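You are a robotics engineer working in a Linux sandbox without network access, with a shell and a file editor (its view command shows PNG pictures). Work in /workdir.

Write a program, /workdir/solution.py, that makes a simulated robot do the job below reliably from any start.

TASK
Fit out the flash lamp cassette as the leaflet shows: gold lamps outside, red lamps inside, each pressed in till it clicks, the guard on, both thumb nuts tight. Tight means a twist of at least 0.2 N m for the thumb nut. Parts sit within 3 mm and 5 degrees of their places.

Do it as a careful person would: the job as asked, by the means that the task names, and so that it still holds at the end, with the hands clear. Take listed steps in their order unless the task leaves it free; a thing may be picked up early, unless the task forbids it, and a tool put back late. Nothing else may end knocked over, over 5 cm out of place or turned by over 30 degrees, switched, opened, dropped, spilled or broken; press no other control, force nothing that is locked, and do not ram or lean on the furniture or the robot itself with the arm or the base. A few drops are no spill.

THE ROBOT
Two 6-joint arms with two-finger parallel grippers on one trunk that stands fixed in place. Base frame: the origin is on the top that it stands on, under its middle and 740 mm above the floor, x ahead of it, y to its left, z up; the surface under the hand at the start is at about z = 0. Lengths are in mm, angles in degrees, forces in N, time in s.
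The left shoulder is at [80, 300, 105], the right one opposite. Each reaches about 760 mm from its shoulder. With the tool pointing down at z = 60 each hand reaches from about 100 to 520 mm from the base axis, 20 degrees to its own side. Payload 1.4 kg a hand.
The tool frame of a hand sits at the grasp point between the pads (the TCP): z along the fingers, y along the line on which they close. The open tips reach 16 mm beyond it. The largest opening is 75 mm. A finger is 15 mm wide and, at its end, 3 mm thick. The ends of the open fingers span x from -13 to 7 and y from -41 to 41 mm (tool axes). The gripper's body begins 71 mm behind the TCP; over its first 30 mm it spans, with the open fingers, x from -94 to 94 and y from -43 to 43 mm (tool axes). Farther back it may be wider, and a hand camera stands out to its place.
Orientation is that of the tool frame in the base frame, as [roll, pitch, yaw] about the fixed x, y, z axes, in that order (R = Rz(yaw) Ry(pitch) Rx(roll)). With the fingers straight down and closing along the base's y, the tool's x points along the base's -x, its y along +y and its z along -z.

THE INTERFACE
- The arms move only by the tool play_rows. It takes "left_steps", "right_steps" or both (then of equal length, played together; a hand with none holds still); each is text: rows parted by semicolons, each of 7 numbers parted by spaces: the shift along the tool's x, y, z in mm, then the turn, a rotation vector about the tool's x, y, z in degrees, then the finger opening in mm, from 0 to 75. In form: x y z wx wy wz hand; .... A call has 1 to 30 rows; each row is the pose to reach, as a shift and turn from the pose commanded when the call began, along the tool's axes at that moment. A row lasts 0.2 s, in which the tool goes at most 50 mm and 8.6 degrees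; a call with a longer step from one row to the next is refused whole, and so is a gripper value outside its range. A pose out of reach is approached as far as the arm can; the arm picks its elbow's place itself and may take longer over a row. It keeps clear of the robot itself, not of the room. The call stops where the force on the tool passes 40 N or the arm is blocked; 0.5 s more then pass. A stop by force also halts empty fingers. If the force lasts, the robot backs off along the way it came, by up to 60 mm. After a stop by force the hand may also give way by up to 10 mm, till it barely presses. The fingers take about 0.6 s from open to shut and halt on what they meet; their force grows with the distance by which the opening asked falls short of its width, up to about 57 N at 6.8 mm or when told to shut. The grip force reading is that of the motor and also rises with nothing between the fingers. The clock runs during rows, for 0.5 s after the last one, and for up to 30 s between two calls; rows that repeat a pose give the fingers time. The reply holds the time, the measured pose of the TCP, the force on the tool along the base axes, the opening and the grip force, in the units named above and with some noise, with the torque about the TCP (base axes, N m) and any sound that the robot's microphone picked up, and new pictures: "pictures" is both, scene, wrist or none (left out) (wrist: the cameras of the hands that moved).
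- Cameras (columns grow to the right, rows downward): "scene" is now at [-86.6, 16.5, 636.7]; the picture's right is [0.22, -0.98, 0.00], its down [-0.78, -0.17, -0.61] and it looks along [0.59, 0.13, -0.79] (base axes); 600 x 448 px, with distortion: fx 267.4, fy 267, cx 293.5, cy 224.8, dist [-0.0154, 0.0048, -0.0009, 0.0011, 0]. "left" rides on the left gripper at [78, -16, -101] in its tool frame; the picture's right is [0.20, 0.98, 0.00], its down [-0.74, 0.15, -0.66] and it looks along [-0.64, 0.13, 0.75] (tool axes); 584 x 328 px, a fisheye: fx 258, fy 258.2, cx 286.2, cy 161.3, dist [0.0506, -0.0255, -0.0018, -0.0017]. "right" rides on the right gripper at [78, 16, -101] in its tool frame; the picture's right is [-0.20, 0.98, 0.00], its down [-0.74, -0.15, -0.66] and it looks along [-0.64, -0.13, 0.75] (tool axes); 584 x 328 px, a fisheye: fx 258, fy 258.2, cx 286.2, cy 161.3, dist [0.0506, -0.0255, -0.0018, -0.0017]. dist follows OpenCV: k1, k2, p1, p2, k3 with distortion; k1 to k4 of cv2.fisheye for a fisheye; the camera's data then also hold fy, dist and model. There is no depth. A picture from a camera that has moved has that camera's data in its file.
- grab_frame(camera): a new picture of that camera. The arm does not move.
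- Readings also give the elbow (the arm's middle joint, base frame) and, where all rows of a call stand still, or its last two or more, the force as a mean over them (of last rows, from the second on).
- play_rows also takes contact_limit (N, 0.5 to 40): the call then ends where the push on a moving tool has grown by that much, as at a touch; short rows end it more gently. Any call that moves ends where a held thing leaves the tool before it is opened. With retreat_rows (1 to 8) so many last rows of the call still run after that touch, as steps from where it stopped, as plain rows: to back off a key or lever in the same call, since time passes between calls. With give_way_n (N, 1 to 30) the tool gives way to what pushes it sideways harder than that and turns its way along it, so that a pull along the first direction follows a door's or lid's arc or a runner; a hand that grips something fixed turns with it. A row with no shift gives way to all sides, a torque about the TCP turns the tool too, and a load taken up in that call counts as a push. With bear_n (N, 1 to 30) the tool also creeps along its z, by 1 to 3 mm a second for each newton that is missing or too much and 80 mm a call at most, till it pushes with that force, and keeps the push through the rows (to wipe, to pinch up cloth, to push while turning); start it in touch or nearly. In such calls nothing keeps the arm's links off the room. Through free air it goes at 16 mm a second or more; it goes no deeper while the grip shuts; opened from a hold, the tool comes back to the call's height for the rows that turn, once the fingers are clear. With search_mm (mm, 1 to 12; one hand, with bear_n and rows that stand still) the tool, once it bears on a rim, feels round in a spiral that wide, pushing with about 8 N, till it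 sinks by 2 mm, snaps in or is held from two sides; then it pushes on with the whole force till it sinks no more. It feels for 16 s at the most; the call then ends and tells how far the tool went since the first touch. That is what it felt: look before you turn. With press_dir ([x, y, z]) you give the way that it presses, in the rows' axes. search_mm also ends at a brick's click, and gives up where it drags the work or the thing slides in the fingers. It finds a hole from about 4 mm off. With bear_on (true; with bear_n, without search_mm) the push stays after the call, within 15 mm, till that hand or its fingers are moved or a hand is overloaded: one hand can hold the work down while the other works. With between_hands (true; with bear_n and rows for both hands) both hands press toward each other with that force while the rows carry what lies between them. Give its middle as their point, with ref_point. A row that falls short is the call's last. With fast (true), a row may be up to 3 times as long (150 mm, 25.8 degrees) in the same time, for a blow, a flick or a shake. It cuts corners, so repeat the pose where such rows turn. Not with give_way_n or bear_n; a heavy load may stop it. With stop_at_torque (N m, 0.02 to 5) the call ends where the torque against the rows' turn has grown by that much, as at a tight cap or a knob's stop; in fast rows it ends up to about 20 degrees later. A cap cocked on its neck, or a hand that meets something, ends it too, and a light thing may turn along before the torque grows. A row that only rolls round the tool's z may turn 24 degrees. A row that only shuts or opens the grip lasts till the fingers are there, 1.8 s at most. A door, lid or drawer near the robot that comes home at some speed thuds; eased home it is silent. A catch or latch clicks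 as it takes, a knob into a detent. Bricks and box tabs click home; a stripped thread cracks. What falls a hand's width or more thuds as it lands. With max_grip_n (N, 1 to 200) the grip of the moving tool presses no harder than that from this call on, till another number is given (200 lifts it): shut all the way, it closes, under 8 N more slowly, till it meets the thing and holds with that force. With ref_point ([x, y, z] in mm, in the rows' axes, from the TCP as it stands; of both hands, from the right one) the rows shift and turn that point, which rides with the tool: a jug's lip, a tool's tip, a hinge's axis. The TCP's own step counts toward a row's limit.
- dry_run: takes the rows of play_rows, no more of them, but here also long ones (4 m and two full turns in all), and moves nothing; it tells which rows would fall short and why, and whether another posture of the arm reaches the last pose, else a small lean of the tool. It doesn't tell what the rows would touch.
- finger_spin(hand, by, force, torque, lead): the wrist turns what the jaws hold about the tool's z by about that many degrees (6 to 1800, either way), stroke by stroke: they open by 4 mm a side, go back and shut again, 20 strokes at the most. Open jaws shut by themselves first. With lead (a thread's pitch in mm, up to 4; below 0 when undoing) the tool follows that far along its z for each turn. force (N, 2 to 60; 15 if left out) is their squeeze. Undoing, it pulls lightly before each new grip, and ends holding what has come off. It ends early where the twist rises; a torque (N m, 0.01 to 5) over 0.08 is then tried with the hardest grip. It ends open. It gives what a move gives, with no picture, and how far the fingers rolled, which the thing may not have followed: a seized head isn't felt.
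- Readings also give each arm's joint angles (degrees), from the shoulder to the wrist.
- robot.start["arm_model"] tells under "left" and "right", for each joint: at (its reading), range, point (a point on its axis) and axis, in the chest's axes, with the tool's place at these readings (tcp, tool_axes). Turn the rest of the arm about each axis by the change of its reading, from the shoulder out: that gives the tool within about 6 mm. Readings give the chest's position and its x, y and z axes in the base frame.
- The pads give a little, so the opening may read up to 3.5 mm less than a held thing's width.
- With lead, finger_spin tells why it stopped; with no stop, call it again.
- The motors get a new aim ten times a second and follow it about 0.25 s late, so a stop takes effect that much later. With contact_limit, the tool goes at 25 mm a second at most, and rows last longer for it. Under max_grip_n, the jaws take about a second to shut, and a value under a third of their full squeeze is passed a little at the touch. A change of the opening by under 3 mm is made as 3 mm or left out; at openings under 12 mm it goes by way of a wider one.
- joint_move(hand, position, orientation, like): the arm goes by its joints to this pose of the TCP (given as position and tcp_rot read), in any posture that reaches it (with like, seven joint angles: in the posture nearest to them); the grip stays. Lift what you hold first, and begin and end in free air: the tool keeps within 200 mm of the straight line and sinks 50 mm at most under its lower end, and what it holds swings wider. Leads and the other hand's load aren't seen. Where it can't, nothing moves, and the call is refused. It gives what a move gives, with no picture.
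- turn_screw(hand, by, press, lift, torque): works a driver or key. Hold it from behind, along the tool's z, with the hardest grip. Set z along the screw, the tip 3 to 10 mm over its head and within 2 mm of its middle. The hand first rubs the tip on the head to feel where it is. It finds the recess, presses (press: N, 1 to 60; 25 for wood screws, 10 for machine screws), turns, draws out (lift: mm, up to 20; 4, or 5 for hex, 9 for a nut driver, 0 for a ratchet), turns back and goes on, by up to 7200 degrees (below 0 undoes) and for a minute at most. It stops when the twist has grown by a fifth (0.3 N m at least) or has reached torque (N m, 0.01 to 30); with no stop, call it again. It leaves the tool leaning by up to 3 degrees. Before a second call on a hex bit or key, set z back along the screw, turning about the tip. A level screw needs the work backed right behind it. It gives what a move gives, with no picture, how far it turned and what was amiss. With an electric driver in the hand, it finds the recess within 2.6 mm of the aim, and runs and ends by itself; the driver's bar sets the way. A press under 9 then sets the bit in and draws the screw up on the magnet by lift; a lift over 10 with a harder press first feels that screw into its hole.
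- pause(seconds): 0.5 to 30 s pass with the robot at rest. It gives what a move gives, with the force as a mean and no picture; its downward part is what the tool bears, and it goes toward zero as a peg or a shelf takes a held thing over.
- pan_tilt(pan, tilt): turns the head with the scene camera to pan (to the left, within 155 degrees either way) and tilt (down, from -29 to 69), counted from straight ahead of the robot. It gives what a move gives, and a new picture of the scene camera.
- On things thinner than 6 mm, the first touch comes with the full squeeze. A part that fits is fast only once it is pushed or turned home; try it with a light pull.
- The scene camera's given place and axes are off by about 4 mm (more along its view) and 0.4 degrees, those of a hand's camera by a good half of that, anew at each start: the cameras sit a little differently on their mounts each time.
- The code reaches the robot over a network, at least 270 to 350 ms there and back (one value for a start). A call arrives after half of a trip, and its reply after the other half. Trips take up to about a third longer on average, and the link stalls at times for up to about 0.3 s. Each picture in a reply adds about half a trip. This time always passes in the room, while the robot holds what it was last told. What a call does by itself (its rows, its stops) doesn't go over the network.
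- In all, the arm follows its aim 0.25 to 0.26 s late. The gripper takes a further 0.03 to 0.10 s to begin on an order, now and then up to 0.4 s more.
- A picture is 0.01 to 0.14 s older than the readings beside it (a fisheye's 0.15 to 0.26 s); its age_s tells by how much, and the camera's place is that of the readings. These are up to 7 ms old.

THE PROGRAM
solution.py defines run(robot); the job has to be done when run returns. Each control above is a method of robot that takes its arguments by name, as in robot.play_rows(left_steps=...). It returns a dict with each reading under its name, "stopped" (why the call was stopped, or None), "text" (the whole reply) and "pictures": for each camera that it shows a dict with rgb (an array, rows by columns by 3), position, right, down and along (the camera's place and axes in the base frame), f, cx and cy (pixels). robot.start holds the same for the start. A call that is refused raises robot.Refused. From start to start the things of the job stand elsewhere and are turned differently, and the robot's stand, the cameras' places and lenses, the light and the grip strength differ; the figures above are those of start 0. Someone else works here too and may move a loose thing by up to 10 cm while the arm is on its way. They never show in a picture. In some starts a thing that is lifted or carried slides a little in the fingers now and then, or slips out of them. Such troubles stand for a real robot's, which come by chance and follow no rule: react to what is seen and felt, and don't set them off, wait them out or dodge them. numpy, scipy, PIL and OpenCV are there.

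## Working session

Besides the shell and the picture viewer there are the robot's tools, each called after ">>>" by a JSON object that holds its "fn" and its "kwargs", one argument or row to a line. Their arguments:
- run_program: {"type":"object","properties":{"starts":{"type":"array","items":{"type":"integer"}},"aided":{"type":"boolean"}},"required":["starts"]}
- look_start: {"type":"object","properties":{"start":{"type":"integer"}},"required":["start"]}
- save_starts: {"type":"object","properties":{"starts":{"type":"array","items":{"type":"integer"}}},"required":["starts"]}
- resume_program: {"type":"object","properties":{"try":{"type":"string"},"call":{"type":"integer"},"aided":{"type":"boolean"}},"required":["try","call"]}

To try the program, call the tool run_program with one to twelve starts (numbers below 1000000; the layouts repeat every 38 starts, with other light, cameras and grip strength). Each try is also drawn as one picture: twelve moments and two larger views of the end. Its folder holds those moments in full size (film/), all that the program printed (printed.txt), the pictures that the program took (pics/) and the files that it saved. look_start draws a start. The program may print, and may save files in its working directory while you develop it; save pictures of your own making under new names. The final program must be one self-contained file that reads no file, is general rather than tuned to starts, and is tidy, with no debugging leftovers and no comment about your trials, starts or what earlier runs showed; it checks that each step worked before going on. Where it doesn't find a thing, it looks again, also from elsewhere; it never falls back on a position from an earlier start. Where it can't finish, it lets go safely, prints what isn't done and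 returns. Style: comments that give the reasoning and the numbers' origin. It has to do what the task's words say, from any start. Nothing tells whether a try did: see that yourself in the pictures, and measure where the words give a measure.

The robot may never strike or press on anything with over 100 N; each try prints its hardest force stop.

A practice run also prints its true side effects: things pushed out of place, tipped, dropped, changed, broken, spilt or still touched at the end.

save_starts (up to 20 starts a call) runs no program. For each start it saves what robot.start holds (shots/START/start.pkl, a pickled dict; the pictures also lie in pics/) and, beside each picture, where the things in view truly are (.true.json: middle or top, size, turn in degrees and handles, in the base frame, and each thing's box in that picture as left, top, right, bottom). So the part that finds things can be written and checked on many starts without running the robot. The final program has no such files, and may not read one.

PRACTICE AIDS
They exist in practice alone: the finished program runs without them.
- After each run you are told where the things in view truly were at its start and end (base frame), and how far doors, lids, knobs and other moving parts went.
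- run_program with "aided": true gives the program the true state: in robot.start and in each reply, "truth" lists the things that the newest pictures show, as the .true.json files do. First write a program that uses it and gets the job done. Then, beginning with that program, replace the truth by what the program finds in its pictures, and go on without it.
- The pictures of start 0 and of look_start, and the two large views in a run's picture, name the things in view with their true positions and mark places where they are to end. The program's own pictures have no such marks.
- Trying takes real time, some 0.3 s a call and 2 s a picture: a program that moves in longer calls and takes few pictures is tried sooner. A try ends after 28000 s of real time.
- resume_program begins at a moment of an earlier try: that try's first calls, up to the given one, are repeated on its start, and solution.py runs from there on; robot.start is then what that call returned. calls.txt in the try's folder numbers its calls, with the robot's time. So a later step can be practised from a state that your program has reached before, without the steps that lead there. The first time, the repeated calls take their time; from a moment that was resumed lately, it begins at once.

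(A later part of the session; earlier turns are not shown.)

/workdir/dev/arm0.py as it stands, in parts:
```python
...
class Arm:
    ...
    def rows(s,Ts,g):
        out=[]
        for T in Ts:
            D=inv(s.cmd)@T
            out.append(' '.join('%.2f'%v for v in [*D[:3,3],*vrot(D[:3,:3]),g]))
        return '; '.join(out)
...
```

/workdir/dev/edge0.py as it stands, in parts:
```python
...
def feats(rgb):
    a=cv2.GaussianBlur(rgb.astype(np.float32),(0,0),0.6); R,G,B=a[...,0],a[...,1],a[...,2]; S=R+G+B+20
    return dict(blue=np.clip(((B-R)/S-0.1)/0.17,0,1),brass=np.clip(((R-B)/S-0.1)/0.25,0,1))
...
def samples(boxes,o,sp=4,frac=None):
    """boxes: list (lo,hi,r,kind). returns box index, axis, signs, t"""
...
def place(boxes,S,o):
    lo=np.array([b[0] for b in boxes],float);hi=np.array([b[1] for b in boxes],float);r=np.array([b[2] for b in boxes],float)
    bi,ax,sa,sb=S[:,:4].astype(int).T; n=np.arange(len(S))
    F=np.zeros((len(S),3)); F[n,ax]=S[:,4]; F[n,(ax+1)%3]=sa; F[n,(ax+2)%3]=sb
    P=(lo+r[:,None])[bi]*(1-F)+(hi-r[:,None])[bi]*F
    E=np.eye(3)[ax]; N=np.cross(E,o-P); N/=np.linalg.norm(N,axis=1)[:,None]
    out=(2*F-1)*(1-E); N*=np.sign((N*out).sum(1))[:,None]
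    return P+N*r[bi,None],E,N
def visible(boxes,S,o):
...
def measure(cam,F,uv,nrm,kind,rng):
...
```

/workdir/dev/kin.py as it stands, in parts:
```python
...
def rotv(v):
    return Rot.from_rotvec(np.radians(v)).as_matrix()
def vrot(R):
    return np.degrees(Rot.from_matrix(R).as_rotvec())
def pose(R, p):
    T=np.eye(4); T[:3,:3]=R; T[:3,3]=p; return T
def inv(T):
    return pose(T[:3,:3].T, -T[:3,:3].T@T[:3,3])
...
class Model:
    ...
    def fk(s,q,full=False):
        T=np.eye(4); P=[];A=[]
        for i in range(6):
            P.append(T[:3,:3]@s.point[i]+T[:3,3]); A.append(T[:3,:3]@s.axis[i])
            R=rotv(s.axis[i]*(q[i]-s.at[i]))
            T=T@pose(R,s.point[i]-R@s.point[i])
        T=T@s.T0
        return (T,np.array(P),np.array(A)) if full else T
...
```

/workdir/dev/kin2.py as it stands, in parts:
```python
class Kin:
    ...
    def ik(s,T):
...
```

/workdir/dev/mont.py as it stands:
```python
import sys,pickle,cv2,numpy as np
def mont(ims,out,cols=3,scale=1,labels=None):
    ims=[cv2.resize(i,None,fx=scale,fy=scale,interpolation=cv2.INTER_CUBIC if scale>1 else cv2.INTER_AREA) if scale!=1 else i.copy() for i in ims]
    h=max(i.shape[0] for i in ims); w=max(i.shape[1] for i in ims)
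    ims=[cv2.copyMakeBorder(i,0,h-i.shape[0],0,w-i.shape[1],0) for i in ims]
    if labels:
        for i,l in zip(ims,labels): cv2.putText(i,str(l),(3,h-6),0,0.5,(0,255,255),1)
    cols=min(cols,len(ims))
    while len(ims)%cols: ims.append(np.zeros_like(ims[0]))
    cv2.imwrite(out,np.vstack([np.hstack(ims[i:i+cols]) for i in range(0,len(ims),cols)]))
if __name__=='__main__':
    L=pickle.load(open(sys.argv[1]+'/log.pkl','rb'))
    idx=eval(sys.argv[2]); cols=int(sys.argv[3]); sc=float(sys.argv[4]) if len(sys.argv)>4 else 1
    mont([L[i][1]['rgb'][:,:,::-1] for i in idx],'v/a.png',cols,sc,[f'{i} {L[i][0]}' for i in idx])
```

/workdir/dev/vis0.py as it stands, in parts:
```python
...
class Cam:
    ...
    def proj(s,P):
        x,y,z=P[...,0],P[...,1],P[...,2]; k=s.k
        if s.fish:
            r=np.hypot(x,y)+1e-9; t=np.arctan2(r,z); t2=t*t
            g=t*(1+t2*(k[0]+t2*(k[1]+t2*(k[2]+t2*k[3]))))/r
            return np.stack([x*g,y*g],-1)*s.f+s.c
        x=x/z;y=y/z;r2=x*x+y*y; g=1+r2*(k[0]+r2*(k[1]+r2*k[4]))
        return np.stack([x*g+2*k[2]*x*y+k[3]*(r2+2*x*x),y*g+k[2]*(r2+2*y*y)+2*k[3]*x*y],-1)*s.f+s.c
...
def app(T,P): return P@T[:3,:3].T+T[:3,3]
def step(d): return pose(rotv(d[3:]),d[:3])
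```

```bash
cd /workdir; cat > dev/cas0.py <<'E'
from edge0 import *
def model(g=None):
    bi,bo,by,bz,br,pitch,lx0,lx1,ly0,ly1,lz0,lz1=G0 if g is None else g
    B=[]
    def box(x0,x1,y0,y1,z0,z1,r,k): B.append(([min(x0,x1),min(y0,y1),z0],[max(x0,x1),max(y0,y1),z1],r,k))
    for s in (-1,1):
        box(s*bi,s*bo,-by,by,-10,bz,br,'blue')
        for k in range(-2,3):
            for t in (-1,1): box(s*lx0,s*lx1,k*pitch+t*ly0,k*pitch+t*ly1,lz0,lz1,0.2,'brass')
            box(s*109,s*114,k*pitch-11,k*pitch+11,0,26,0,None)
            box(s*86,s*114,k*pitch-12,k*pitch+12,0,lz0,0,None)
    box(-135,135,-104,104,-20,4,0,None)
    return B
G0=np.array([115,135,104,40.5,2.5,38,90,106,8.7,11.1,15.8,25.2])
def corr(cam,F,M,B,rng):
    o=inv(M)[:3,3]; S=samples(B,o,3); S=S[visible(B,S,o)]
    P,E,N=place(B,S,o); uv=cam.proj(app(M,P)); e=cam.proj(app(M,P+E*.5))-uv; nn=cam.proj(app(M,P+N*.5))-uv
    nrm=np.c_[e[:,1],-e[:,0]]; nrm/=np.linalg.norm(nrm,axis=1)[:,None]; nrm*=np.sign((nrm*nn).sum(1))[:,None]
    kind=np.array([B[int(b)][3] for b in S[:,0]])
    X,ok=measure(cam,F,uv,nrm,kind,rng)
    return S[ok],X[ok],nrm[ok],P[ok]
def coarse(cam,F,M,sig=np.array([5,5,5,3,3,3.])):
    xs,ys=np.meshgrid([-131,-125,-119,119,125,131],np.linspace(-100,100,21)); top=np.c_[xs.ravel(),ys.ravel(),np.full(xs.size,40.)]
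    xs,ys=np.meshgrid([-141,141],np.linspace(-100,100,21)); out=np.c_[xs.ravel(),ys.ravel(),np.full(xs.size,42.)]
    xs,ys=np.meshgrid([-131,-125,-119,119,125,131],[-110,110]); out=np.r_[out,np.c_[xs.ravel(),ys.ravel(),np.full(xs.size,42.)]]
    lv=np.array([[s*x,k*38+t*10,22] for s in (-1,1) for x in (94,102) for k in range(-2,3) for t in (-1,1)],float)
    rng=np.random.default_rng(0); mu=np.zeros(6); cov=np.diag(sig**2); P=app(M,np.r_[top,out,lv]); a,b=len(top),len(top)+len(out)
    for blur in (8,6,4,3,2,1.5,1):
        bl=cv2.GaussianBlur(F['blue'],(0,0),blur); br=cv2.GaussianBlur(F['brass'],(0,0),blur)
        d=rng.multivariate_normal(mu,cov,500); uv=cam.proj(np.einsum('kij,nj->kni',rotv(d[:,3:]),P)+d[:,None,:3])
        h,w=bl.shape; u=np.clip(uv[...,0].round().astype(int),0,w-1); v=np.clip(uv[...,1].round().astype(int),0,h-1); ins=(uv[...,0]>0)&(uv[...,0]<w-1)&(uv[...,1]>0)&(uv[...,1]<h-1)
        sc=((bl[v[:,:a],u[:,:a]]-.4)*ins[:,:a]).sum(1)-((bl[v[:,a:b],u[:,a:b]]-.2)*ins[:,a:b]).sum(1)*1.5+((br[v[:,b:],u[:,b:]]-.15)*ins[:,b:]).sum(1)*1.5-((d/sig)**2).sum(1)*.5
        e=d[np.argsort(-sc)[:40]]; mu=e.mean(0); cov=np.cov(e.T)*1.3+np.diag((sig*.05)**2)
    return step(mu)@M
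def refine(cam,F,M,B,M0=None,sig=np.array([6,6,6,4,4,4.])):
    M0=M if M0 is None else M0
    for rng in (6,4,3,2,2):
        S,X,n,P=corr(cam,F,M,B,rng)
        for _ in range(3):
            Q=app(M,P); r=((cam.proj(Q)-X)*n).sum(1)
            Jm=np.array([(((cam.proj(app(step(np.eye(6)[j]*.01),Q))-X)*n).sum(1)-r)/.01 for j in range(6)]).T
            w=1/(1+(r/(rng/4))**2); D=M@inv(M0); d0=np.r_[D[:3,3],vrot(D[:3,:3])]
            H=Jm.T@(Jm*w[:,None]); M=step(-np.linalg.solve(H+np.diag(1/sig**2),Jm.T@(w*r)+d0/sig**2))@M
    return M,H,(S,X,n,P),r
E
cat > dev/t5.py <<'E'
import sys,pickle
sys.path.insert(0,'dev')
from cas0 import *
np.set_printoptions(precision=2,suppress=True,linewidth=200)
B=model(); out={}
for st in (14,6,30,48):
    L=pickle.load(open(f'runs/004_start{st}/log.pkl','rb')); out[st]=[]
    s=''
    for side,p,r in L:
        cam=Cam(p); F=feats(cam.rgb); M0=inv(cam.T)@r['C']
        M,H,c,res=refine(cam,F,coarse(cam,F,M0),B,M0)
        cam.rgb=None
        out[st].append(dict(side=side,cam=cam,r=r,M=M,H=H,c=c,res=res))
        s+=f' {(np.abs(res)<.7).sum()}/{np.median(np.abs(res)):.2f}/{np.linalg.norm(vrot((M@inv(M0))[:3,:3])):.1f}'
    print(st,s)
pickle.dump(out,open('v/cal.pkl','wb'))
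E
time python3 dev/t5.py
```

```text
14  192/0.26/3.5 190/0.24/3.5 285/0.23/3.7 277/0.23/3.7 275/0.25/3.9 272/0.24/3.8 282/0.24/3.6 282/0.25/3.7 164/0.25/3.6 171/0.23/3.7 229/0.21/4.0 91/0.14/2.9 226/0.22/3.5 167/0.34/3.3 106/0.15/3.2 175/0.18/3.8 202/0.16/3.7 230/0.30/3.3 226/0.29/3.8 132/0.33/3.8 254/0.24/3.7 221/0.24/3.5 114/0.19/3.4 263/0.34/3.4 276/0.25/3.7 221/0.22/3.6 236/0.26/3.5 205/0.18/3.5 176/0.26/4.0 203/0.28/3.8 264/0.26/3.8 247/0.22/3.6 260/0.21/3.6 282/0.25/3.9 266/0.27/3.9 198/0.25/3.8 195/0.24/3.8 205/0.27/3.5 203/0.28/3.5 192/0.27/4.0 191/0.26/4.0 202/0.22/3.8 254/0.26/3.6 233/0.27/4.1 225/0.22/3.9 332/0.21/3.7 140/0.18/3.6 281/0.22/4.2 186/0.28/3.9 205/0.32/3.7 100/0.35/3.0 217/0.29/3.2 132/0.29/3.9 285/0.22/4.1 290/0.29/4.0 150/0.26/3.9 218/0.22/3.8 222/0.23/3.5 318/0.19/4.2 327/0.26/4.2 261/0.23/4.2 246/0.27/4.0
6  187/0.22/4.6 191/0.22/4.6 289/0.20/4.5 291/0.21/4.5 153/0.21/4.4 161/0.19/4.4 233/0.32/4.3 215/0.33/4.3 196/0.31/4.9 194/0.29/4.9 254/0.23/4.3 191/0.23/4.7 244/0.29/4.5 156/0.33/3.9 222/0.25/4.5 244/0.26/5.1 273/0.26/4.4 157/0.30/4.6 217/0.24/4.4 148/0.20/4.2 220/0.21/4.7 224/0.25/4.4 226/0.23/4.7 187/0.30/4.3 141/0.18/4.7 249/0.25/4.4 198/0.19/4.7 273/0.29/4.4 198/0.28/5.0 156/0.17/5.1 216/0.15/3.9 150/0.21/1.6 152/0.24/1.7 283/0.27/1.9 281/0.26/1.9 287/0.23/1.6 291/0.24/1.6 200/0.18/1.7 204/0.18/1.7 145/0.23/1.8 142/0.21/1.8 95/0.21/1.1 130/0.21/0.9 227/0.24/1.1 262/0.19/1.6 194/0.18/1.2 171/0.27/1.3 189/0.27/1.5 228/0.25/1.3 207/0.27/1.7 326/0.26/1.4 97/0.13/1.6 216/0.29/1.4 232/0.24/1.6 268/0.29/1.3 305/0.26/1.7 159/0.23/1.2 188/0.23/1.5 174/0.30/1.7 238/0.22/1.1 200/0.25/1.6 246/0.28/1.7
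30  169/0.23/1.7 168/0.18/1.7 224/0.21/1.8 230/0.24/1.8 143/0.15/1.9 154/0.16/1.9 204/0.23/1.7 206/0.22/1.7 205/0.18/1.6 205/0.20/1.7 194/0.29/1.7 313/0.23/1.5 128/0.18/1.3 274/0.20/1.5 262/0.18/1.6 346/0.20/1.7 226/0.22/2.0 106/0.16/1.3 238/0.21/1.7 248/0.22/1.9 284/0.24/1.3 194/0.22/1.5 242/0.19/1.7 238/0.28/1.9 282/0.24/1.4 196/0.33/1.7 149/0.31/2.2 197/0.27/1.6 137/0.15/1.4 236/0.22/1.9 136/0.19/1.7 221/0.14/3.3 220/0.17/3.4 227/0.25/3.6 229/0.23/3.5 272/0.25/3.1 271/0.23/3.2 247/0.19/3.6 247/0.20/3.5 178/0.43/2.8 169/0.35/2.9 273/0.25/3.2 211/0.17/3.6 327/0.24/3.0 286/0.16/3.3 273/0.18/3.1 246/0.17/3.5 194/0.23/3.3 148/0.22/3.0 176/0.21/3.5 173/0.16/4.0 221/0.29/3.7 298/0.25/3.2 213/0.16/3.7 205/0.23/3.6 216/0.22/3.6 231/0.30/3.5 199/0.31/3.6 317/0.23/3.6 357/0.22/3.5 141/0.17/3.2 234/0.23/3.4
48  273/0.20/3.3 282/0.20/3.3 290/0.19/3.3 303/0.21/3.3 303/0.17/4.0 303/0.15/4.1 318/0.24/3.5 315/0.23/3.5 183/0.18/3.2 187/0.15/3.2 279/0.22/3.4 170/0.22/2.8 284/0.20/3.2 215/0.20/3.5 135/0.14/3.2 208/0.21/3.1 215/0.18/3.2 278/0.26/3.2 244/0.21/3.8 219/0.21/3.4 260/0.21/3.0 227/0.26/3.2 119/0.14/3.3 280/0.33/3.5 268/0.23/3.6 245/0.20/3.0 296/0.23/3.2 212/0.17/2.7 195/0.21/3.7 231/0.17/3.0 271/0.26/3.7 133/0.18/2.2 130/0.24/2.3 223/0.19/2.4 220/0.20/2.4 282/0.20/2.5 289/0.17/2.5 315/0.21/2.5 326/0.20/2.5 192/0.20/2.2 184/0.24/2.2 170/0.21/2.3 172/0.20/2.5 312/0.22/2.6 183/0.21/2.1 225/0.18/2.1 233/0.22/2.8 232/0.22/2.5 261/0.22/2.0 127/0.22/2.5 277/0.20/2.6 208/0.24/2.1 219/0.21/2.3 131/0.19/2.5 203/0.21/2.0 127/0.21/2.9 315/0.23/2.8 310/0.22/2.5 161/0.21/2.8 242/0.14/2.3 204/0.15/2.2 324/0.18/2.9
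real	0m40.269s
user	0m38.903s
sys	0m0.750s
```

```bash
cd /workdir; cat > dev/t6.py <<'E'
import sys,pickle
sys.path.insert(0,'dev')
from cas0 import *
np.set_printoptions(precision=2,suppress=True,linewidth=200)
D=pickle.load(open('v/cal.pkl','rb'))
obs=[o for st in D for o in D[st]]
names='bi bo by bz br pitch lx0 lx1 ly0 ly1 lz0 lz1 tilt bias_blue bias_brass'.split()
def pts(g,o,M):
    B=model(g[:12]); S=o['c'][0]; P,_,_=place(B,S,inv(M)[:3,3]); brass=np.array([B[int(b)][3]=='brass' for b in S[:,0]])
    k=np.round(P[:,1]/38); sg=np.sign(P[:,1]-38*k); P[:,1]+=brass*sg*g[12]*(P[:,2]-20)*.1
    return P,brass
def rs(g,o,M):
    P,br=pts(g,o,M); return ((o['cam'].proj(app(M,P))-o['c'][1])*o['c'][2]).sum(1)+np.where(br,g[14],g[13])
g0=np.r_[G0,0,0,0]; g=g0.copy(); n=len(g)
for it in range(3):
    H=np.eye(n)*.1; b=(g-g0)*.1; keep=[]; allr=[]
    for j in (1,3): H[j,j]+=1e7; b[j]+=1e7*(g[j]-g0[j])
    for o in obs[::2]:
        M=o['M']; r=rs(g,o,M); allr+=list(r); w=1/(1+(r/.4)**2)
        A=np.array([(rs(g+np.eye(n)[j]*.01,o,M)-r)/.01 for j in range(n)]).T
        Bm=np.array([(rs(g,o,step(np.eye(6)[j]*.01)@M)-r)/.01 for j in range(6)]).T
        Hb=np.linalg.inv(Bm.T@(Bm*w[:,None])+np.eye(6)*.01); AB=A.T@(Bm*w[:,None]); bb=Bm.T@(w*r)
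        H+=A.T@(A*w[:,None])-AB@Hb@AB.T; b+=A.T@(w*r)-AB@Hb@bb; keep.append((o,Hb,AB,bb))
    d=-np.linalg.solve(H,b); g+=d
    for o,Hb,AB,bb in keep: o['M']=step(-Hb@(bb+AB.T@d))@o['M']
    print(np.median(np.abs(allr)),dict(zip(names,g.round(2).tolist())))
# residuals by edge type
import collections
acc=collections.defaultdict(list)
for o in obs[::2]:
    r=rs(g,o,o['M']); S=o['c'][0]; P,br=pts(g,o,o['M'])
    for s,x,p,b_ in zip(S,r,P,br):
        ax=int(s[1]); F=np.zeros(3);F[(ax+1)%3]=s[2]*2-1;F[(ax+2)%3]=s[3]*2-1
        F[0]*=np.sign(p[0]); F[1]*=np.sign(p[1]-38*np.round(p[1]/38)) if b_ else np.sign(p[1])
        acc[(bool(b_),tuple(F.astype(int).tolist()))].append(x)
for k in sorted(acc): print(k,len(acc[k]),np.round(np.percentile(acc[k],[10,50,90]),2))
E
time python3 dev/t6.py
```

```text
0.22521443046059064 {'bi': 114.49, 'bo': 135.0, 'by': 104.06, 'bz': 40.5, 'br': 2.97, 'pitch': 37.9, 'lx0': 89.87, 'lx1': 105.84, 'ly0': 8.64, 'ly1': 11.2, 'lz0': 15.34, 'lz1': 25.07, 'tilt': 0.29, 'bias_blue': -0.41, 'bias_brass': -0.11}
0.20679443746311857 {'bi': 114.3, 'bo': 135.0, 'by': 104.07, 'bz': 40.5, 'br': 3.09, 'pitch': 37.85, 'lx0': 89.83, 'lx1': 105.78, 'ly0': 8.66, 'ly1': 11.25, 'lz0': 15.2, 'lz1': 25.13, 'tilt': 0.44, 'bias_blue': -0.57, 'bias_brass': -0.16}
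0.20438828386589586 {'bi': 114.21, 'bo': 135.0, 'by': 104.08, 'bz': 40.5, 'br': 3.12, 'pitch': 37.83, 'lx0': 89.81, 'lx1': 105.75, 'ly0': 8.7, 'ly1': 11.27, 'lz0': 15.14, 'lz1': 25.21, 'tilt': 0.53, 'bias_blue': -0.65, 'bias_brass': -0.17}
(False, (-1, 0, 1)) 1254 [-0.24  0.02  0.38]
(False, (-1, 1, 0)) 1582 [-0.55 -0.01  0.97]
(False, (0, 1, 1)) 1198 [-0.29 -0.01  0.33]
(False, (1, 0, 1)) 9267 [-0.2  -0.    0.21]
(False, (1, 1, 0)) 659 [-0.27  0.24  1.73]
(True, (-1, -1, 0)) 2175 [-0.64  0.02  0.58]
(True, (-1, 1, 0)) 1968 [-0.72 -0.06  0.54]
(True, (0, -1, -1)) 4030 [-0.32 -0.01  0.34]
(True, (0, -1, 1)) 3266 [-0.66  0.26  1.29]
(True, (0, 1, -1)) 2438 [-0.69  0.07  0.82]
(True, (0, 1, 1)) 2126 [-2.73 -0.75  0.78]
(True, (1, -1, 0)) 2415 [-1.07 -0.1   0.59]
(True, (1, 1, 0)) 1364 [-0.95  0.14  0.73]
real	0m2.308s
user	0m2.377s
sys	0m0.080s
```

```bash
cd /workdir; cat > dev/t7.py <<'E'
import sys,pickle
sys.path.insert(0,'dev')
from cas0 import *
exec(open('dev/kin2.py').read())
from scipy.optimize import least_squares
np.set_printoptions(precision=2,suppress=True,linewidth=220)
D=pickle.load(open('v/cal.pkl','rb'))
start=pickle.load(open('shots/0/start.pkl','rb'))
def prep(o):
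    side=o['side']; K=KK[side]; r=o['r']
    T=pose(Rot.from_euler('xyz',r[side+'_tcp_rot'],degrees=True).as_matrix(),r[side+'_position']); q=K.ik(T)
    F,P,A=K.m.fk(q,True); o['T']=T;o['q']=q;o['P']=P;o['A']=A
    o['dir']=K.ik(r['cmd'])-q
    # gravity torque, N m
    ms=[((P[1]+P[2])/2,1.4,1),((P[2]+P[3])/2,1.0,2),((P[3]+P[4])/2,.45,3),(P[5],.4,4),((T@[-25,0,-80,1])[:3],.75,5)]
    o['tau']=np.array([sum(np.cross(c-P[j],[0,0,-9.81*m])@A[j] for c,m,k in ms if k>=j)/1000 for j in range(6)])
KK={s:Kin(start,s) for s in ('left','right')}
def camT(o,x,use):
    dq=x[:6].copy()
    if 'sag' in use: dq+=x[12:18]*o['tau']
    if 'lash' in use: dq+=x[18:24]*np.clip(o['dir']/.05,-1,1)
    if 'gsign' in use: dq+=x[24:30]*np.tanh(o['tau']/.1)
    if 'scale' in use: dq+=x[30:36]*np.radians(o['q']-[0,30,70,70,90,0])
    E=np.eye(4)
    if 'base' in use: E=step(x[36:42])
    for j in range(6):
        R=rotv(o['A'][j]*dq[j]); E=E@pose(R,o['P'][j]-R@o['P'][j])
    return E@o['cam'].T@step(x[6:12])
sig=np.r_[[3]*6,[2.5]*3,[.3]*3,[.1,.2,.2,1,1,1],[.3]*6,[.5]*6,[1]*6,[2,2,2,.3,.3,.3]]
for use in [(),('sag',),('sag','lash'),('sag','gsign'),('sag','scale'),('sag','base'),('sag','lash','gsign','scale','base')]:
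  print('=====',use)
  for st in D:
    for side in ('left','right'):
        O=[o for o in D[st] if o['side']==side]; O=O[0:10:2]+O[10:]
        for o in O:
            prep(o); o['W']=np.linalg.cholesky(np.linalg.inv(np.linalg.inv(o['H']+1e-3*np.eye(6))*2**2+np.diag([.2,.2,.2,.05,.05,.05])**2)).T
        def err(x):
            out=[]
            for o in O:
                C=pose(rotv([0,0,x[-1]]),np.zeros(3)); C=o['r']['C']@C; C[:2,3]+=x[-3:-1]
                E=o['M']@inv(inv(camT(o,x,use))@C); out.append(np.r_[E[:3,3],vrot(E[:3,:3])])
            return np.array(out)
        def res(x):
            e=err(x); return np.r_[np.concatenate([o['W']@d for o,d in zip(O,e)]),x[:-3]/sig,x[-3:]/[.3,.3,.3]]
        x=np.zeros(len(sig)+3)
        for _ in range(3):
            r=res(x); Jm=np.array([(res(x+np.eye(len(x))[j]*1e-3)-r)/1e-3 for j in range(len(x))]).T; x=x-np.linalg.lstsq(Jm,r,rcond=None)[0]
        e=err(x); tcp=np.array([-16,0,127.]); et=e[:,:3]+np.cross(np.radians(e[:,3:]),[0,0,150.])
        ex={'sag':x[12:18],'lash':x[18:24],'gsign':x[24:30],'scale':x[30:36],'base':x[36:42]}
        print(st,side[0],'chi %.0f'%(res(x)**2).sum(),et.std(0),e[:,3:].std(0),x[:6] if len(use)<2 else '',x[6:12] if len(use)==0 else '',ex[use[-1]] if 0<len(use)<3 else '')
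E
time python3 dev/t7.py
```

```text
===== ()
14 l chi 2410 [1.83 2.42 2.83] [0.47 0.48 0.43] [ 1.02 -0.05  0.19 -2.36  0.76  1.4 ] [ 1.05  1.89 -7.28 -0.51 -0.02 -0.05] 
14 r chi 269 [0.63 1.06 0.97] [0.43 0.22 0.23] [ 1.03  0.32  0.22 -0.94  1.98 -2.09] [ 2.07  0.33  2.27 -0.14 -0.1  -0.2 ] 
6 l chi 3410 [1.71 2.51 2.86] [0.53 0.37 0.31] [-0.74  0.58 -0.13  3.15  0.98 -0.33] [0.04 1.99 5.84 0.5  0.05 0.06] 
6 r chi 3396 [1.94 3.39 2.82] [0.21 0.3  0.2 ] [-0.54 -0.15  1.21 -0.12 -0.4   0.81] [-0.98  1.33 -2.46 -0.03  0.18  0.18] 
30 l chi 2349 [1.44 2.61 2.41] [0.41 0.23 0.24] [-0.4   0.35  0.98 -0.87 -1.44  0.34] [ 1.83  5.5  -6.38  0.03 -0.14 -0.23] 
30 r chi 2703 [0.97 3.18 2.84] [0.59 0.28 0.2 ] [-1.2   0.03  0.28  2.59  0.26 -0.7 ] [-0.92 -1.55  0.56 -0.27 -0.38 -0.17] 
48 l chi 717 [1.29 1.3  0.85] [0.25 0.24 0.2 ] [-1.42  1.2  -0.64  2.62 -0.49 -1.35] [ 1.95 -0.33 -1.75  0.31  0.16  0.15] 
48 r chi 321 [0.86 1.08 0.82] [0.34 0.29 0.25] [ 0.59 -0.13  0.76 -1.4  -0.02 -1.45] [ 1.55  1.54 -0.83 -0.17 -0.01 -0.08] 
===== ('sag',)
14 l chi 1780 [1.59 2.27 3.02] [0.54 0.45 0.25] [ 1.08 -3.71  3.67 -2.88  0.83  1.24]  [ 0.    0.2  -0.31  0.34  1.91  0.67]
14 r chi 264 [0.62 1.09 0.96] [0.44 0.23 0.24] [ 1.01  0.49  0.42 -1.    1.95 -2.08]  [-0.   -0.   -0.04  0.04 -0.32  0.09]
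6 l chi 3107 [1.72 2.36 2.92] [0.61 0.41 0.33] [-0.75  1.48 -2.59  3.99  0.91 -0.46]  [-0.   -0.05  0.14  1.01  0.36  0.99]
6 r chi 3236 [2.02 3.33 2.7 ] [0.28 0.27 0.19] [-0.55  0.34  3.02 -0.28 -0.43  0.87]  [ 0.   -0.04 -0.43  1.4   0.23  0.06]
30 l chi 2056 [1.21 2.51 2.23] [0.48 0.2  0.24] [-0.46 -0.78  0.52 -0.56 -1.55  0.23]  [-0.    0.08 -0.01  1.22  0.35  0.13]
30 r chi 2488 [1.06 3.22 2.84] [0.68 0.31 0.21] [-1.24  1.03 -0.73  2.53  0.16 -0.57]  [-0.   -0.09  0.09  0.39 -0.7   0.82]
48 l chi 591 [1.34 1.3  0.79] [0.27 0.26 0.26] [-1.42  2.   -2.38  2.81 -0.52 -1.26]  [ 0.   -0.04  0.2   0.19 -0.74  0.17]
48 r chi 257 [0.79 0.97 0.8 ] [0.31 0.25 0.24] [ 0.6  -1.28  1.67 -1.61  0.   -1.55]  [ 0.    0.07 -0.06 -0.06  0.43  0.17]
===== ('sag', 'lash')
14 l chi 1629 [1.6  2.18 3.11] [0.56 0.44 0.24]   [-0.04  0.13  0.13  0.07  0.09  0.03]
14 r chi 230 [0.61 1.04 0.98] [0.45 0.23 0.24]   [-0.05 -0.01  0.01 -0.03  0.01  0.02]
6 l chi 2643 [1.66 2.05 2.92] [0.58 0.47 0.31]   [-0.22 -0.07 -0.11 -0.01  0.04 -0.08]
6 r chi 3123 [2.05 3.3  2.61] [0.29 0.32 0.17]   [-0.09 -0.01 -0.02  0.08 -0.08 -0.03]
30 l chi 1962 [1.26 2.49 2.11] [0.44 0.2  0.23]   [-0.02  0.14  0.04 -0.07 -0.08  0.03]
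30 r chi 2108 [0.96 2.95 2.73] [0.65 0.32 0.27]   [-0.24  0.04 -0.    0.05 -0.17 -0.06]
48 l chi 377 [1.08 1.17 0.81] [0.28 0.3  0.22]   [-0.17 -0.   -0.05  0.   -0.07 -0.07]
48 r chi 195 [0.77 0.88 0.74] [0.31 0.26 0.24]   [-0.11  0.    0.03  0.01 -0.06 -0.03]
===== ('sag', 'gsign')
14 l chi 1725 [1.53 2.25 2.97] [0.56 0.46 0.26]   [ 0.   -0.1   0.11  0.06  0.42  0.19]
14 r chi 261 [0.62 1.09 0.97] [0.44 0.22 0.25]   [ 0.    0.01  0.01 -0.32 -0.06  0.05]
6 l chi 3102 [1.73 2.36 2.92] [0.61 0.41 0.32]   [-0.    0.04 -0.07  0.05 -0.07  0.21]
6 r chi 2638 [1.91 2.93 2.36] [0.4  0.27 0.17]   [0.   0.01 0.06 7.96 0.53 0.04]
30 l chi 956 [1.43 1.59 1.41] [0.6  0.2  0.22]   [ 0.   -0.02  0.01  2.08  0.23  0.04]
30 r chi 2435 [1.12 3.18 2.79] [0.68 0.32 0.21]   [ 0.    0.03 -0.02 -0.03  0.32  0.12]
48 l chi 581 [1.34 1.3  0.79] [0.27 0.26 0.26]   [ 0.    0.05 -0.06  0.2  -0.    0.07]
48 r chi 256 [0.78 0.97 0.8 ] [0.31 0.25 0.24]   [-0.   -0.03  0.04  0.07 -0.02  0.05]
===== ('sag', 'scale')
14 l chi 1709 [1.43 2.19 2.92] [0.5  0.45 0.23]   [ 0.29 -0.58 -0.83 -0.72 -0.66 -0.04]
14 r chi 221 [0.61 1.12 0.92] [0.44 0.25 0.25]   [-0.32 -0.31  0.09 -0.74 -0.27 -0.01]
6 l chi 2504 [1.27 2.24 2.73] [0.54 0.43 0.36]   [-2.04 -2.24  0.18  0.26  1.88 -0.09]
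6 r chi 3086 [2.14 3.2  2.61] [0.31 0.27 0.15]   [-0.05  1.5   1.49  1.77 -0.91 -0.09]
30 l chi 1981 [1.2  2.46 2.23] [0.5  0.18 0.25]   [ 0.19  0.26  0.49  1.35 -0.62  0.05]
30 r chi 1897 [0.89 2.81 2.51] [0.49 0.25 0.29]   [-1.72 -0.96  0.14 -0.8   1.39  0.14]
48 l chi 408 [1.1  1.25 0.75] [0.29 0.3  0.27]   [-1.33 -0.92  0.24  0.2  -0.18 -0.04]
48 r chi 239 [0.73 0.92 0.82] [0.31 0.24 0.23]   [ 0.22 -0.42 -0.35 -0.5   0.24 -0.05]
===== ('sag', 'base')
14 l chi 1581 [1.23 2.18 2.93] [0.33 0.39 0.15]   [-5.83 -0.74 -1.04 -0.14 -0.9   0.67]
14 r chi 104 [0.56 0.97 0.41] [0.43 0.19 0.14]   [ 1.26  1.03 -0.73 -0.44 -0.7   0.18]
6 l chi 2264 [1.21 1.98 2.68] [0.25 0.21 0.18]   [10.29 -4.25 -5.56  0.54 -1.29 -1.29]
6 r chi 3174 [2.2  3.19 2.64] [0.21 0.24 0.17]   [ 2.55 -0.22 -2.68 -0.58  0.61  0.29]
30 l chi 1851 [1.08 2.47 2.09] [0.33 0.14 0.18]   [-0.6   1.49 -6.98  0.56 -0.77  0.12]
30 r chi 1616 [0.78 2.42 2.52] [0.18 0.16 0.15]   [ 8.69  5.99  1.79  0.08 -1.35  1.16]
48 l chi 206 [0.85 0.55 0.56] [0.16 0.17 0.13]   [ 5.74 -2.84 -4.56  0.47 -1.03 -0.71]
48 r chi 148 [0.6  0.63 0.56] [0.15 0.18 0.13]   [-1.44 -2.38 -0.93 -0.28 -0.68 -0.22]
===== ('sag', 'lash', 'gsign', 'scale', 'base')
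14 l chi 1281 [1.09 1.9  2.86] [0.39 0.4  0.17]   
14 r chi 73 [0.57 0.91 0.42] [0.43 0.19 0.15]   
6 l chi 1936 [1.2  1.66 2.7 ] [0.23 0.33 0.16]   
6 r chi 2330 [2.07 2.75 2.04] [0.34 0.29 0.15]   
30 l chi 722 [1.26 1.49 1.22] [0.53 0.18 0.18]   
30 r chi 1229 [0.7  2.09 2.33] [0.27 0.21 0.17]   
48 l chi 85 [0.56 0.47 0.57] [0.14 0.17 0.09]   
48 r chi 54 [0.44 0.48 0.5 ] [0.14 0.17 0.1 ]   
real	0m30.834s
user	0m30.244s
sys	0m0.122s
```

```bash
cd /workdir; python3 - <<'E'
s=open('dev/t7.py').read()
s=s[:s.index('for use in')]+'''
sig[36:42]=[5,5,5,1,1,1]
use=('sag','lash','base')
def fit(O,use):
        def err(x):
            out=[]
            for o in O:
                C=pose(rotv([0,0,x[-1]]),np.zeros(3)); C=o['r']['C']@C; C[:2,3]+=x[-3:-1]
                E=o['M']@inv(inv(camT(o,x,use))@C); out.append(np.r_[E[:3,3],vrot(E[:3,:3])])
            return np.array(out)
        w=np.ones(len(O))
        def res(x):
            e=err(x); return np.r_[np.concatenate([o['W']@d*ww for o,d,ww in zip(O,e,w)]),x[:-3]/sig,x[-3:]/[.3,.3,.3]]
        x=np.zeros(len(sig)+3)
        for _ in range(7):
            r=res(x); Jm=np.array([(res(x+np.eye(len(x))[j]*1e-3)-r)/1e-3 for j in range(len(x))]).T; x=x-np.linalg.lstsq(Jm,r,rcond=None)[0]
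            chi=np.array([((o['W']@d)**2).sum() for o,d in zip(O,err(x))]); w=1/np.sqrt(1+chi/6)
        return x,err(x),chi
if __name__=='__main__':
  for st,side in ((6,'right'),(14,'left'),(30,'left')):
        O=[o for o in D[st] if o['side']==side]; O=O[0:10:2]+O[10:]
        for o in O:
            prep(o); o['W']=np.linalg.cholesky(np.linalg.inv(np.linalg.inv(o['H']+1e-3*np.eye(6))*2**2+np.diag([.2,.2,.2,.05,.05,.05])**2)).T
        x,e,chi=fit(O,use); print(st,side,x[:6],x[6:12],x[12:18],x[18:24],x[36:42])
        for o,d,c in zip(O,e,chi):
            if c>8: print(round(c),d,o['q'].round(),o['tau'],o['dir'],len(o['res']))
        print(np.sort(chi).round())
'''
open('dev/t8.py','w').write(s)
E
python3 dev/t8.py
```

```text
6 right [-0.56 -0.4   0.15  0.99 -0.91  1.12] [-0.97 -1.26 -0.61 -0.12  0.1   0.14] [0.   0.05 0.03 0.21 0.59 0.13] [-0.12 -0.    0.    0.01 -0.02 -0.01] [ 4.56 -4.74 -3.3  -0.26 -0.61  0.67]
1827 [ -6.12 -14.13 -10.2   -0.1   -0.28  -0.13] [ 57.  32.  66.  74. 105. -20.] [ 0.    9.95  5.37  0.2  -0.25  0.04] [ 0.01 -0.04  0.61 -0.5   0.24 -0.18] 205
20 [ 0.36 -0.07 -0.26 -0.07  0.27 -0.02] [ 49.  25.  73.  69.  85. -27.] [ 0.    9.15  5.53  0.36 -0.    0.  ] [-0.12  0.33 -0.28  0.22  0.1  -0.17] 348
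1903 [ -5.96 -12.73 -10.24   0.05  -0.27  -0.26] [ 53.  36.  58.  80.  97. -21.] [ 0.   10.31  5.25  0.13 -0.14  0.02] [ 0.09  0.38 -0.44  0.29  0.18  0.2 ] 259
10 [-0.93  1.32 -0.59  0.05  0.31 -0.1 ] [ 60.  14.  85.  70. 118. -36.] [ 0.    7.55  5.46  0.27 -0.43  0.07] [-0.   -0.47  0.3  -0.23  0.06 -0.16] 299
[   0.    0.    0.    1.    1.    1.    1.    1.    1.    1.    1.    2.    2.    2.    2.    3.    3.    4.    4.    4.    5.    7.   10.   20. 1827. 1903.]
14 left [ 0.89  0.03  0.22 -3.12  0.44  1.22] [ 1.3   0.92 -4.02 -0.03  0.05 -0.02] [0.   0.04 0.   0.4  0.67 0.17] [-0.1  -0.   -0.01  0.02 -0.05  0.01] [-6.71 -2.39 -0.   -0.04 -1.01  1.22]
1691 [  2.87 -11.76 -15.79  -0.06  -0.15  -0.17] [ 39.   2. 107.  50.  84.  42.] [ 0.    6.11  5.82  0.64  0.17 -0.05] [-0.1  -0.09 -0.09 -0.01  0.06  0.37] 242
9 [-1.27  1.4  -0.86  0.38  0.42  0.1 ] [ 44.  31.  65.  77. 102. -34.] [ 0.    9.76  5.33  0.18 -0.24  0.03] [-0.26  0.45 -0.64  0.44 -0.07 -0.47] 167
[   0.    1.    1.    1.    1.    1.    1.    1.    1.    1.    1.    1.    1.    1.    2.    2.    2.    2.    2.    2.    2.    3.    3.    5.    9. 1691.]
30 left [-0.66 -0.15  0.07 -0.33 -2.41  1.02] [ 1.68  2.15 -3.32  0.11 -0.05 -0.12] [-0.    0.06  0.08  0.3   0.5   0.11] [-0.02  0.01  0.    0.01 -0.02 -0.05] [ 2.18  3.88 -3.96  0.62 -1.19 -0.2 ]
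13 [-1.61 -0.22 -0.02  0.05  0.06  0.17] [49. 41. 56. 78. 85. -4.] [ 0.   10.9   5.27  0.12  0.06 -0.01] [ 0.05  0.01  0.07  0.15 -0.12  0.19] 267
2145 [  3.84 -13.97 -11.94  -0.07  -0.02   0.19] [ 54.  28.  75.  76.  89. -23.] [ 0.    9.21  5.18 -0.02 -0.05 -0.  ] [ 0.03  0.75 -0.76  0.3   0.02 -0.07] 233
10 [ 0.77  3.38  0.8   0.61 -0.29  0.26] [ 52.  16.  96.  51. 112.  68.] [ 0.    7.98  5.7   0.55 -0.16 -0.02] [ 0.08 -0.32  0.3  -0.24 -0.04  0.13] 152
[   0.    0.    0.    1.    1.    1.    1.    2.    2.    2.    2.    2.    2.    2.    2.    3.    3.    3.    3.    3.    5.    7.    7.   10.   13. 2145.]
```

```bash
cd /workdir
python3 - <<'E'
s=open('dev/t8.py').read()
s=s[:s.index("if __name__")]
s=s.replace("    E=np.eye(4)\n","""    E=np.eye(4)
    if 'flex' in use:
        R=rotv(o['A'][1]*x[42]*o['tau'][1]); b=o['P'][0]*[1,1,0]; E=pose(R,b-R@b)
    if 'tilt' in use:
        R=rotv(x[39:42]*[1,1,0]); b=o['P'][0]*[1,1,0]; E=pose(R,b-R@b+x[36:39])@E
""").replace("[2,2,2,.3,.3,.3]]","[2,2,2,.3,.3,.3],.1]").replace("sig[36:42]=[5,5,5,1,1,1]","sig[36:42]=[3,3,3,.5,.5,.5]")
s+='''
for use in [('sag','lash'),('sag','lash','tilt'),('sag','lash','scale'),('sag','lash','gsign'),('sag','lash','tilt','scale')]:
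  print(use)
  for st in D:
    for side in ('left','right'):
        O=[o for o in D[st] if o['side']==side]; O=O[0:10:2]+O[10:]
        for o in O:
            prep(o); o['W']=np.linalg.cholesky(np.linalg.inv(np.linalg.inv(o['H']+1e-3*np.eye(6))*2**2+np.diag([.2,.2,.2,.05,.05,.05])**2)).T
        x,e,chi=fit(O,use); ok=chi<300; e=e[ok]; et=e[:,:3]+np.cross(np.radians(e[:,3:]),[0,0,150.])
        ex={'lash':np.r_[x[13:18],x[18:24]],'gsign':x[24:30],'scale':x[30:36],'tilt':np.r_[x[36:41],x[6:12]]}
        print(st,side[0],ok.sum(),'chi %.0f'%chi[ok].sum(),et.std(0),ex[use[-1]])
'''
open('dev/t9.py','w').write(s)
E
time python3 dev/t9.py
```

```text
('sag', 'lash')
14 l 25 chi 336 [1.82 1.3  0.92] [ 0.22 -0.05  0.23  1.41  0.19 -0.13  0.04  0.01 -0.02 -0.03 -0.04]
14 r 26 chi 234 [0.64 1.   0.95] [-0.02 -0.07  0.02 -0.14 -0.25 -0.06 -0.    0.   -0.04  0.03  0.03]
6 l 25 chi 726 [1.26 1.19 0.95] [-0.09  0.1   0.56 -0.41  0.44 -0.19 -0.01 -0.01  0.01 -0.06 -0.01]
6 r 24 chi 168 [0.7  0.61 0.77] [-0.02 -0.01  0.22  0.43  0.38 -0.13  0.02 -0.01 -0.02 -0.01  0.03]
30 l 25 chi 326 [0.69 1.   0.84] [ 0.08  0.16  0.4   0.89  0.16 -0.09  0.09 -0.05 -0.02 -0.04  0.  ]
30 r 25 chi 399 [0.87 0.75 1.13] [-0.14 -0.07  0.32 -0.39 -0.6  -0.18 -0.09 -0.02  0.01  0.12  0.  ]
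48 l 26 chi 405 [1.15 1.2  0.82] [-0.08  0.18  0.23 -0.82 -0.29 -0.14 -0.03 -0.04  0.   -0.04 -0.08]
48 r 26 chi 197 [0.79 0.91 0.76] [ 0.08 -0.1  -0.07  0.69 -0.49 -0.1   0.01  0.03  0.02 -0.04 -0.02]
('sag', 'lash', 'tilt')
14 l 25 chi 48 [1.38 0.83 0.45] [-10.8    0.7    0.04   0.11  -0.84   1.27   1.16  -4.3   -0.04   0.06  -0.01]
14 r 26 chi 65 [0.6  0.89 0.41] [ 1.73  1.11  1.49 -0.45 -0.78  1.28 -0.32  2.16 -0.24 -0.03 -0.1 ]
6 l 25 chi 101 [0.54 0.55 0.5 ] [13.06 -3.4  -3.88  0.6  -1.01  0.01  1.34  3.12  0.14  0.01  0.01]
6 r 24 chi 78 [0.66 0.5  0.45] [ 6.1  -2.36 -1.15 -0.33 -0.5  -0.95 -1.24 -0.65 -0.12  0.1   0.14]
30 l 25 chi 78 [0.49 0.76 0.38] [ 2.14  2.84 -0.03  0.71 -1.06  1.68  2.37 -3.55  0.11 -0.05 -0.12]
30 r 25 chi 54 [0.4  0.36 0.27] [10.47  3.21 -1.31 -0.25 -0.61 -1.35 -0.91 -0.39 -0.16 -0.21 -0.14]
48 l 26 chi 61 [0.54 0.44 0.58] [ 8.55 -2.52 -1.27  0.56 -0.97  2.21 -1.12 -1.73  0.22  0.2   0.1 ]
48 r 26 chi 49 [0.47 0.51 0.53] [-2.91 -4.14 -0.09 -0.24 -0.83  0.86  0.17  0.84 -0.07  0.07  0.01]
('sag', 'lash', 'scale')
14 l 25 chi 244 [1.56 1.03 0.88] [ 0.78  0.32 -0.52 -0.34 -0.4   0.01]
14 r 26 chi 202 [0.62 1.07 0.91] [-0.2   0.04  0.15 -0.56 -0.25  0.  ]
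6 l 25 chi 330 [0.72 1.17 0.68] [-1.5  -0.53  0.61  0.58  0.69 -0.  ]
6 r 24 chi 135 [0.63 0.58 0.77] [-0.39  0.09  0.21 -0.03 -0.16  0.07]
30 l 25 chi 311 [0.69 0.97 0.83] [-0.15 -0.08  0.27  0.27 -0.35  0.06]
30 r 25 chi 214 [0.67 0.62 0.71] [-1.   -0.42  0.4   0.07 -0.79  0.14]
48 l 26 chi 304 [0.91 1.13 0.8 ] [-1.11 -0.55  0.34  0.02 -0.07  0.01]
48 r 26 chi 158 [0.66 0.79 0.78] [ 0.48  0.04 -0.42 -0.45 -0.   -0.04]
('sag', 'lash', 'gsign')
14 l 25 chi 332 [1.8  1.3  0.91] [-0.   -0.12  0.09 -0.    0.14  0.12]
14 r 26 chi 230 [0.63 1.   0.94] [ 0.    0.02  0.01 -0.2  -0.1  -0.05]
6 l 25 chi 681 [1.28 1.18 0.95] [-0.    0.08 -0.08  0.25 -0.12  0.3 ]
6 r 24 chi 167 [0.71 0.63 0.78] [-0.    0.01  0.    0.04  0.12  0.09]
30 l 25 chi 268 [0.68 0.98 0.89] [ 0.   -0.03 -0.01  0.88  0.06  0.06]
30 r 25 chi 386 [0.87 0.73 1.14] [ 0.    0.06 -0.03  0.31 -0.11 -0.22]
48 l 26 chi 422 [1.17 1.21 0.78] [ 0.    0.07 -0.07  0.13 -0.14 -0.19]
48 r 26 chi 194 [0.79 0.91 0.76] [-0.   -0.03  0.05  0.07  0.02 -0.14]
('sag', 'lash', 'tilt', 'scale')
14 l 25 chi 44 [1.4  0.87 0.45] [-0.15  0.11 -0.04 -0.37 -0.28 -0.02]
14 r 26 chi 63 [0.59 0.9  0.41] [ 0.07  0.23  0.09  0.02 -0.22 -0.02]
6 l 25 chi 88 [0.48 0.58 0.5 ] [-0.6  -0.5   0.17  0.3   0.19 -0.01]
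6 r 24 chi 74 [0.65 0.5  0.45] [-0.09  0.3   0.07 -0.08 -0.18  0.03]
30 l 25 chi 71 [0.48 0.7  0.4 ] [-0.34 -0.27  0.15  0.03 -0.36 -0.  ]
30 r 25 chi 51 [0.4  0.36 0.26] [-0.05 -0.09  0.06  0.17 -0.28 -0.02]
48 l 26 chi 59 [0.54 0.43 0.59] [-0.11  0.01  0.12  0.15 -0.11 -0.02]
48 r 26 chi 46 [0.46 0.5  0.51] [ 0.3  -0.22 -0.08 -0.08 -0.07 -0.03]
real	0m51.052s
user	0m50.833s
sys	0m0.101s
```

```bash
cd /workdir; cat > dev/t10.py <<'E'
import sys,pickle
sys.path.insert(0,'dev')
from cas0 import *
from mont import mont
D=pickle.load(open('v/cal.pkl','rb'))
cand=[]
for st in D:
    for i,o in enumerate(D[st]):
        c=inv(o['M'])[:3,3]
        for s in (-1,1):
            for k in range(-2,3):
                p=np.array([s*98,k*38,21.]); v=c-p; d=np.linalg.norm(v); uv=o['cam'].proj(app(o['M'],p))
                if 30<uv[0]<550 and 25<uv[1]<115 and v[0]*s<0:
                    cand.append((d/ (0.3+abs(v[0])/d)+abs(v[1])*2,st,i,p,v))
cand.sort(key=lambda a:a[0]); ims=[];lab=[]; seen=set()
for _,st,i,p,v in cand:
    if (st,i//2) in seen: continue
    seen.add((st,i//2))
    L=pickle.load(open(f'runs/004_start{st}/log.pkl','rb')); o=D[st][i]; c=inv(o['M'])[:3,3]
    z=-v/np.linalg.norm(v); x=np.cross(z,[0,0,1]); x/=np.linalg.norm(x); y=np.cross(z,x)
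    g=np.linspace(-24,24,480); X=p+g[None,:,None]*x+g[:,None,None]*y
    uv=o['cam'].proj(app(o['M'],X)).astype(np.float32)
    ims.append(cv2.remap(L[i][1]['rgb'][:,:,::-1],uv[...,0],uv[...,1],cv2.INTER_CUBIC)); lab.append(str(v.round()))
    if len(ims)==6: break
mont(ims,'v/a.png',3,1,lab)
E
python3 dev/t10.py
```

```text
(no output)
```

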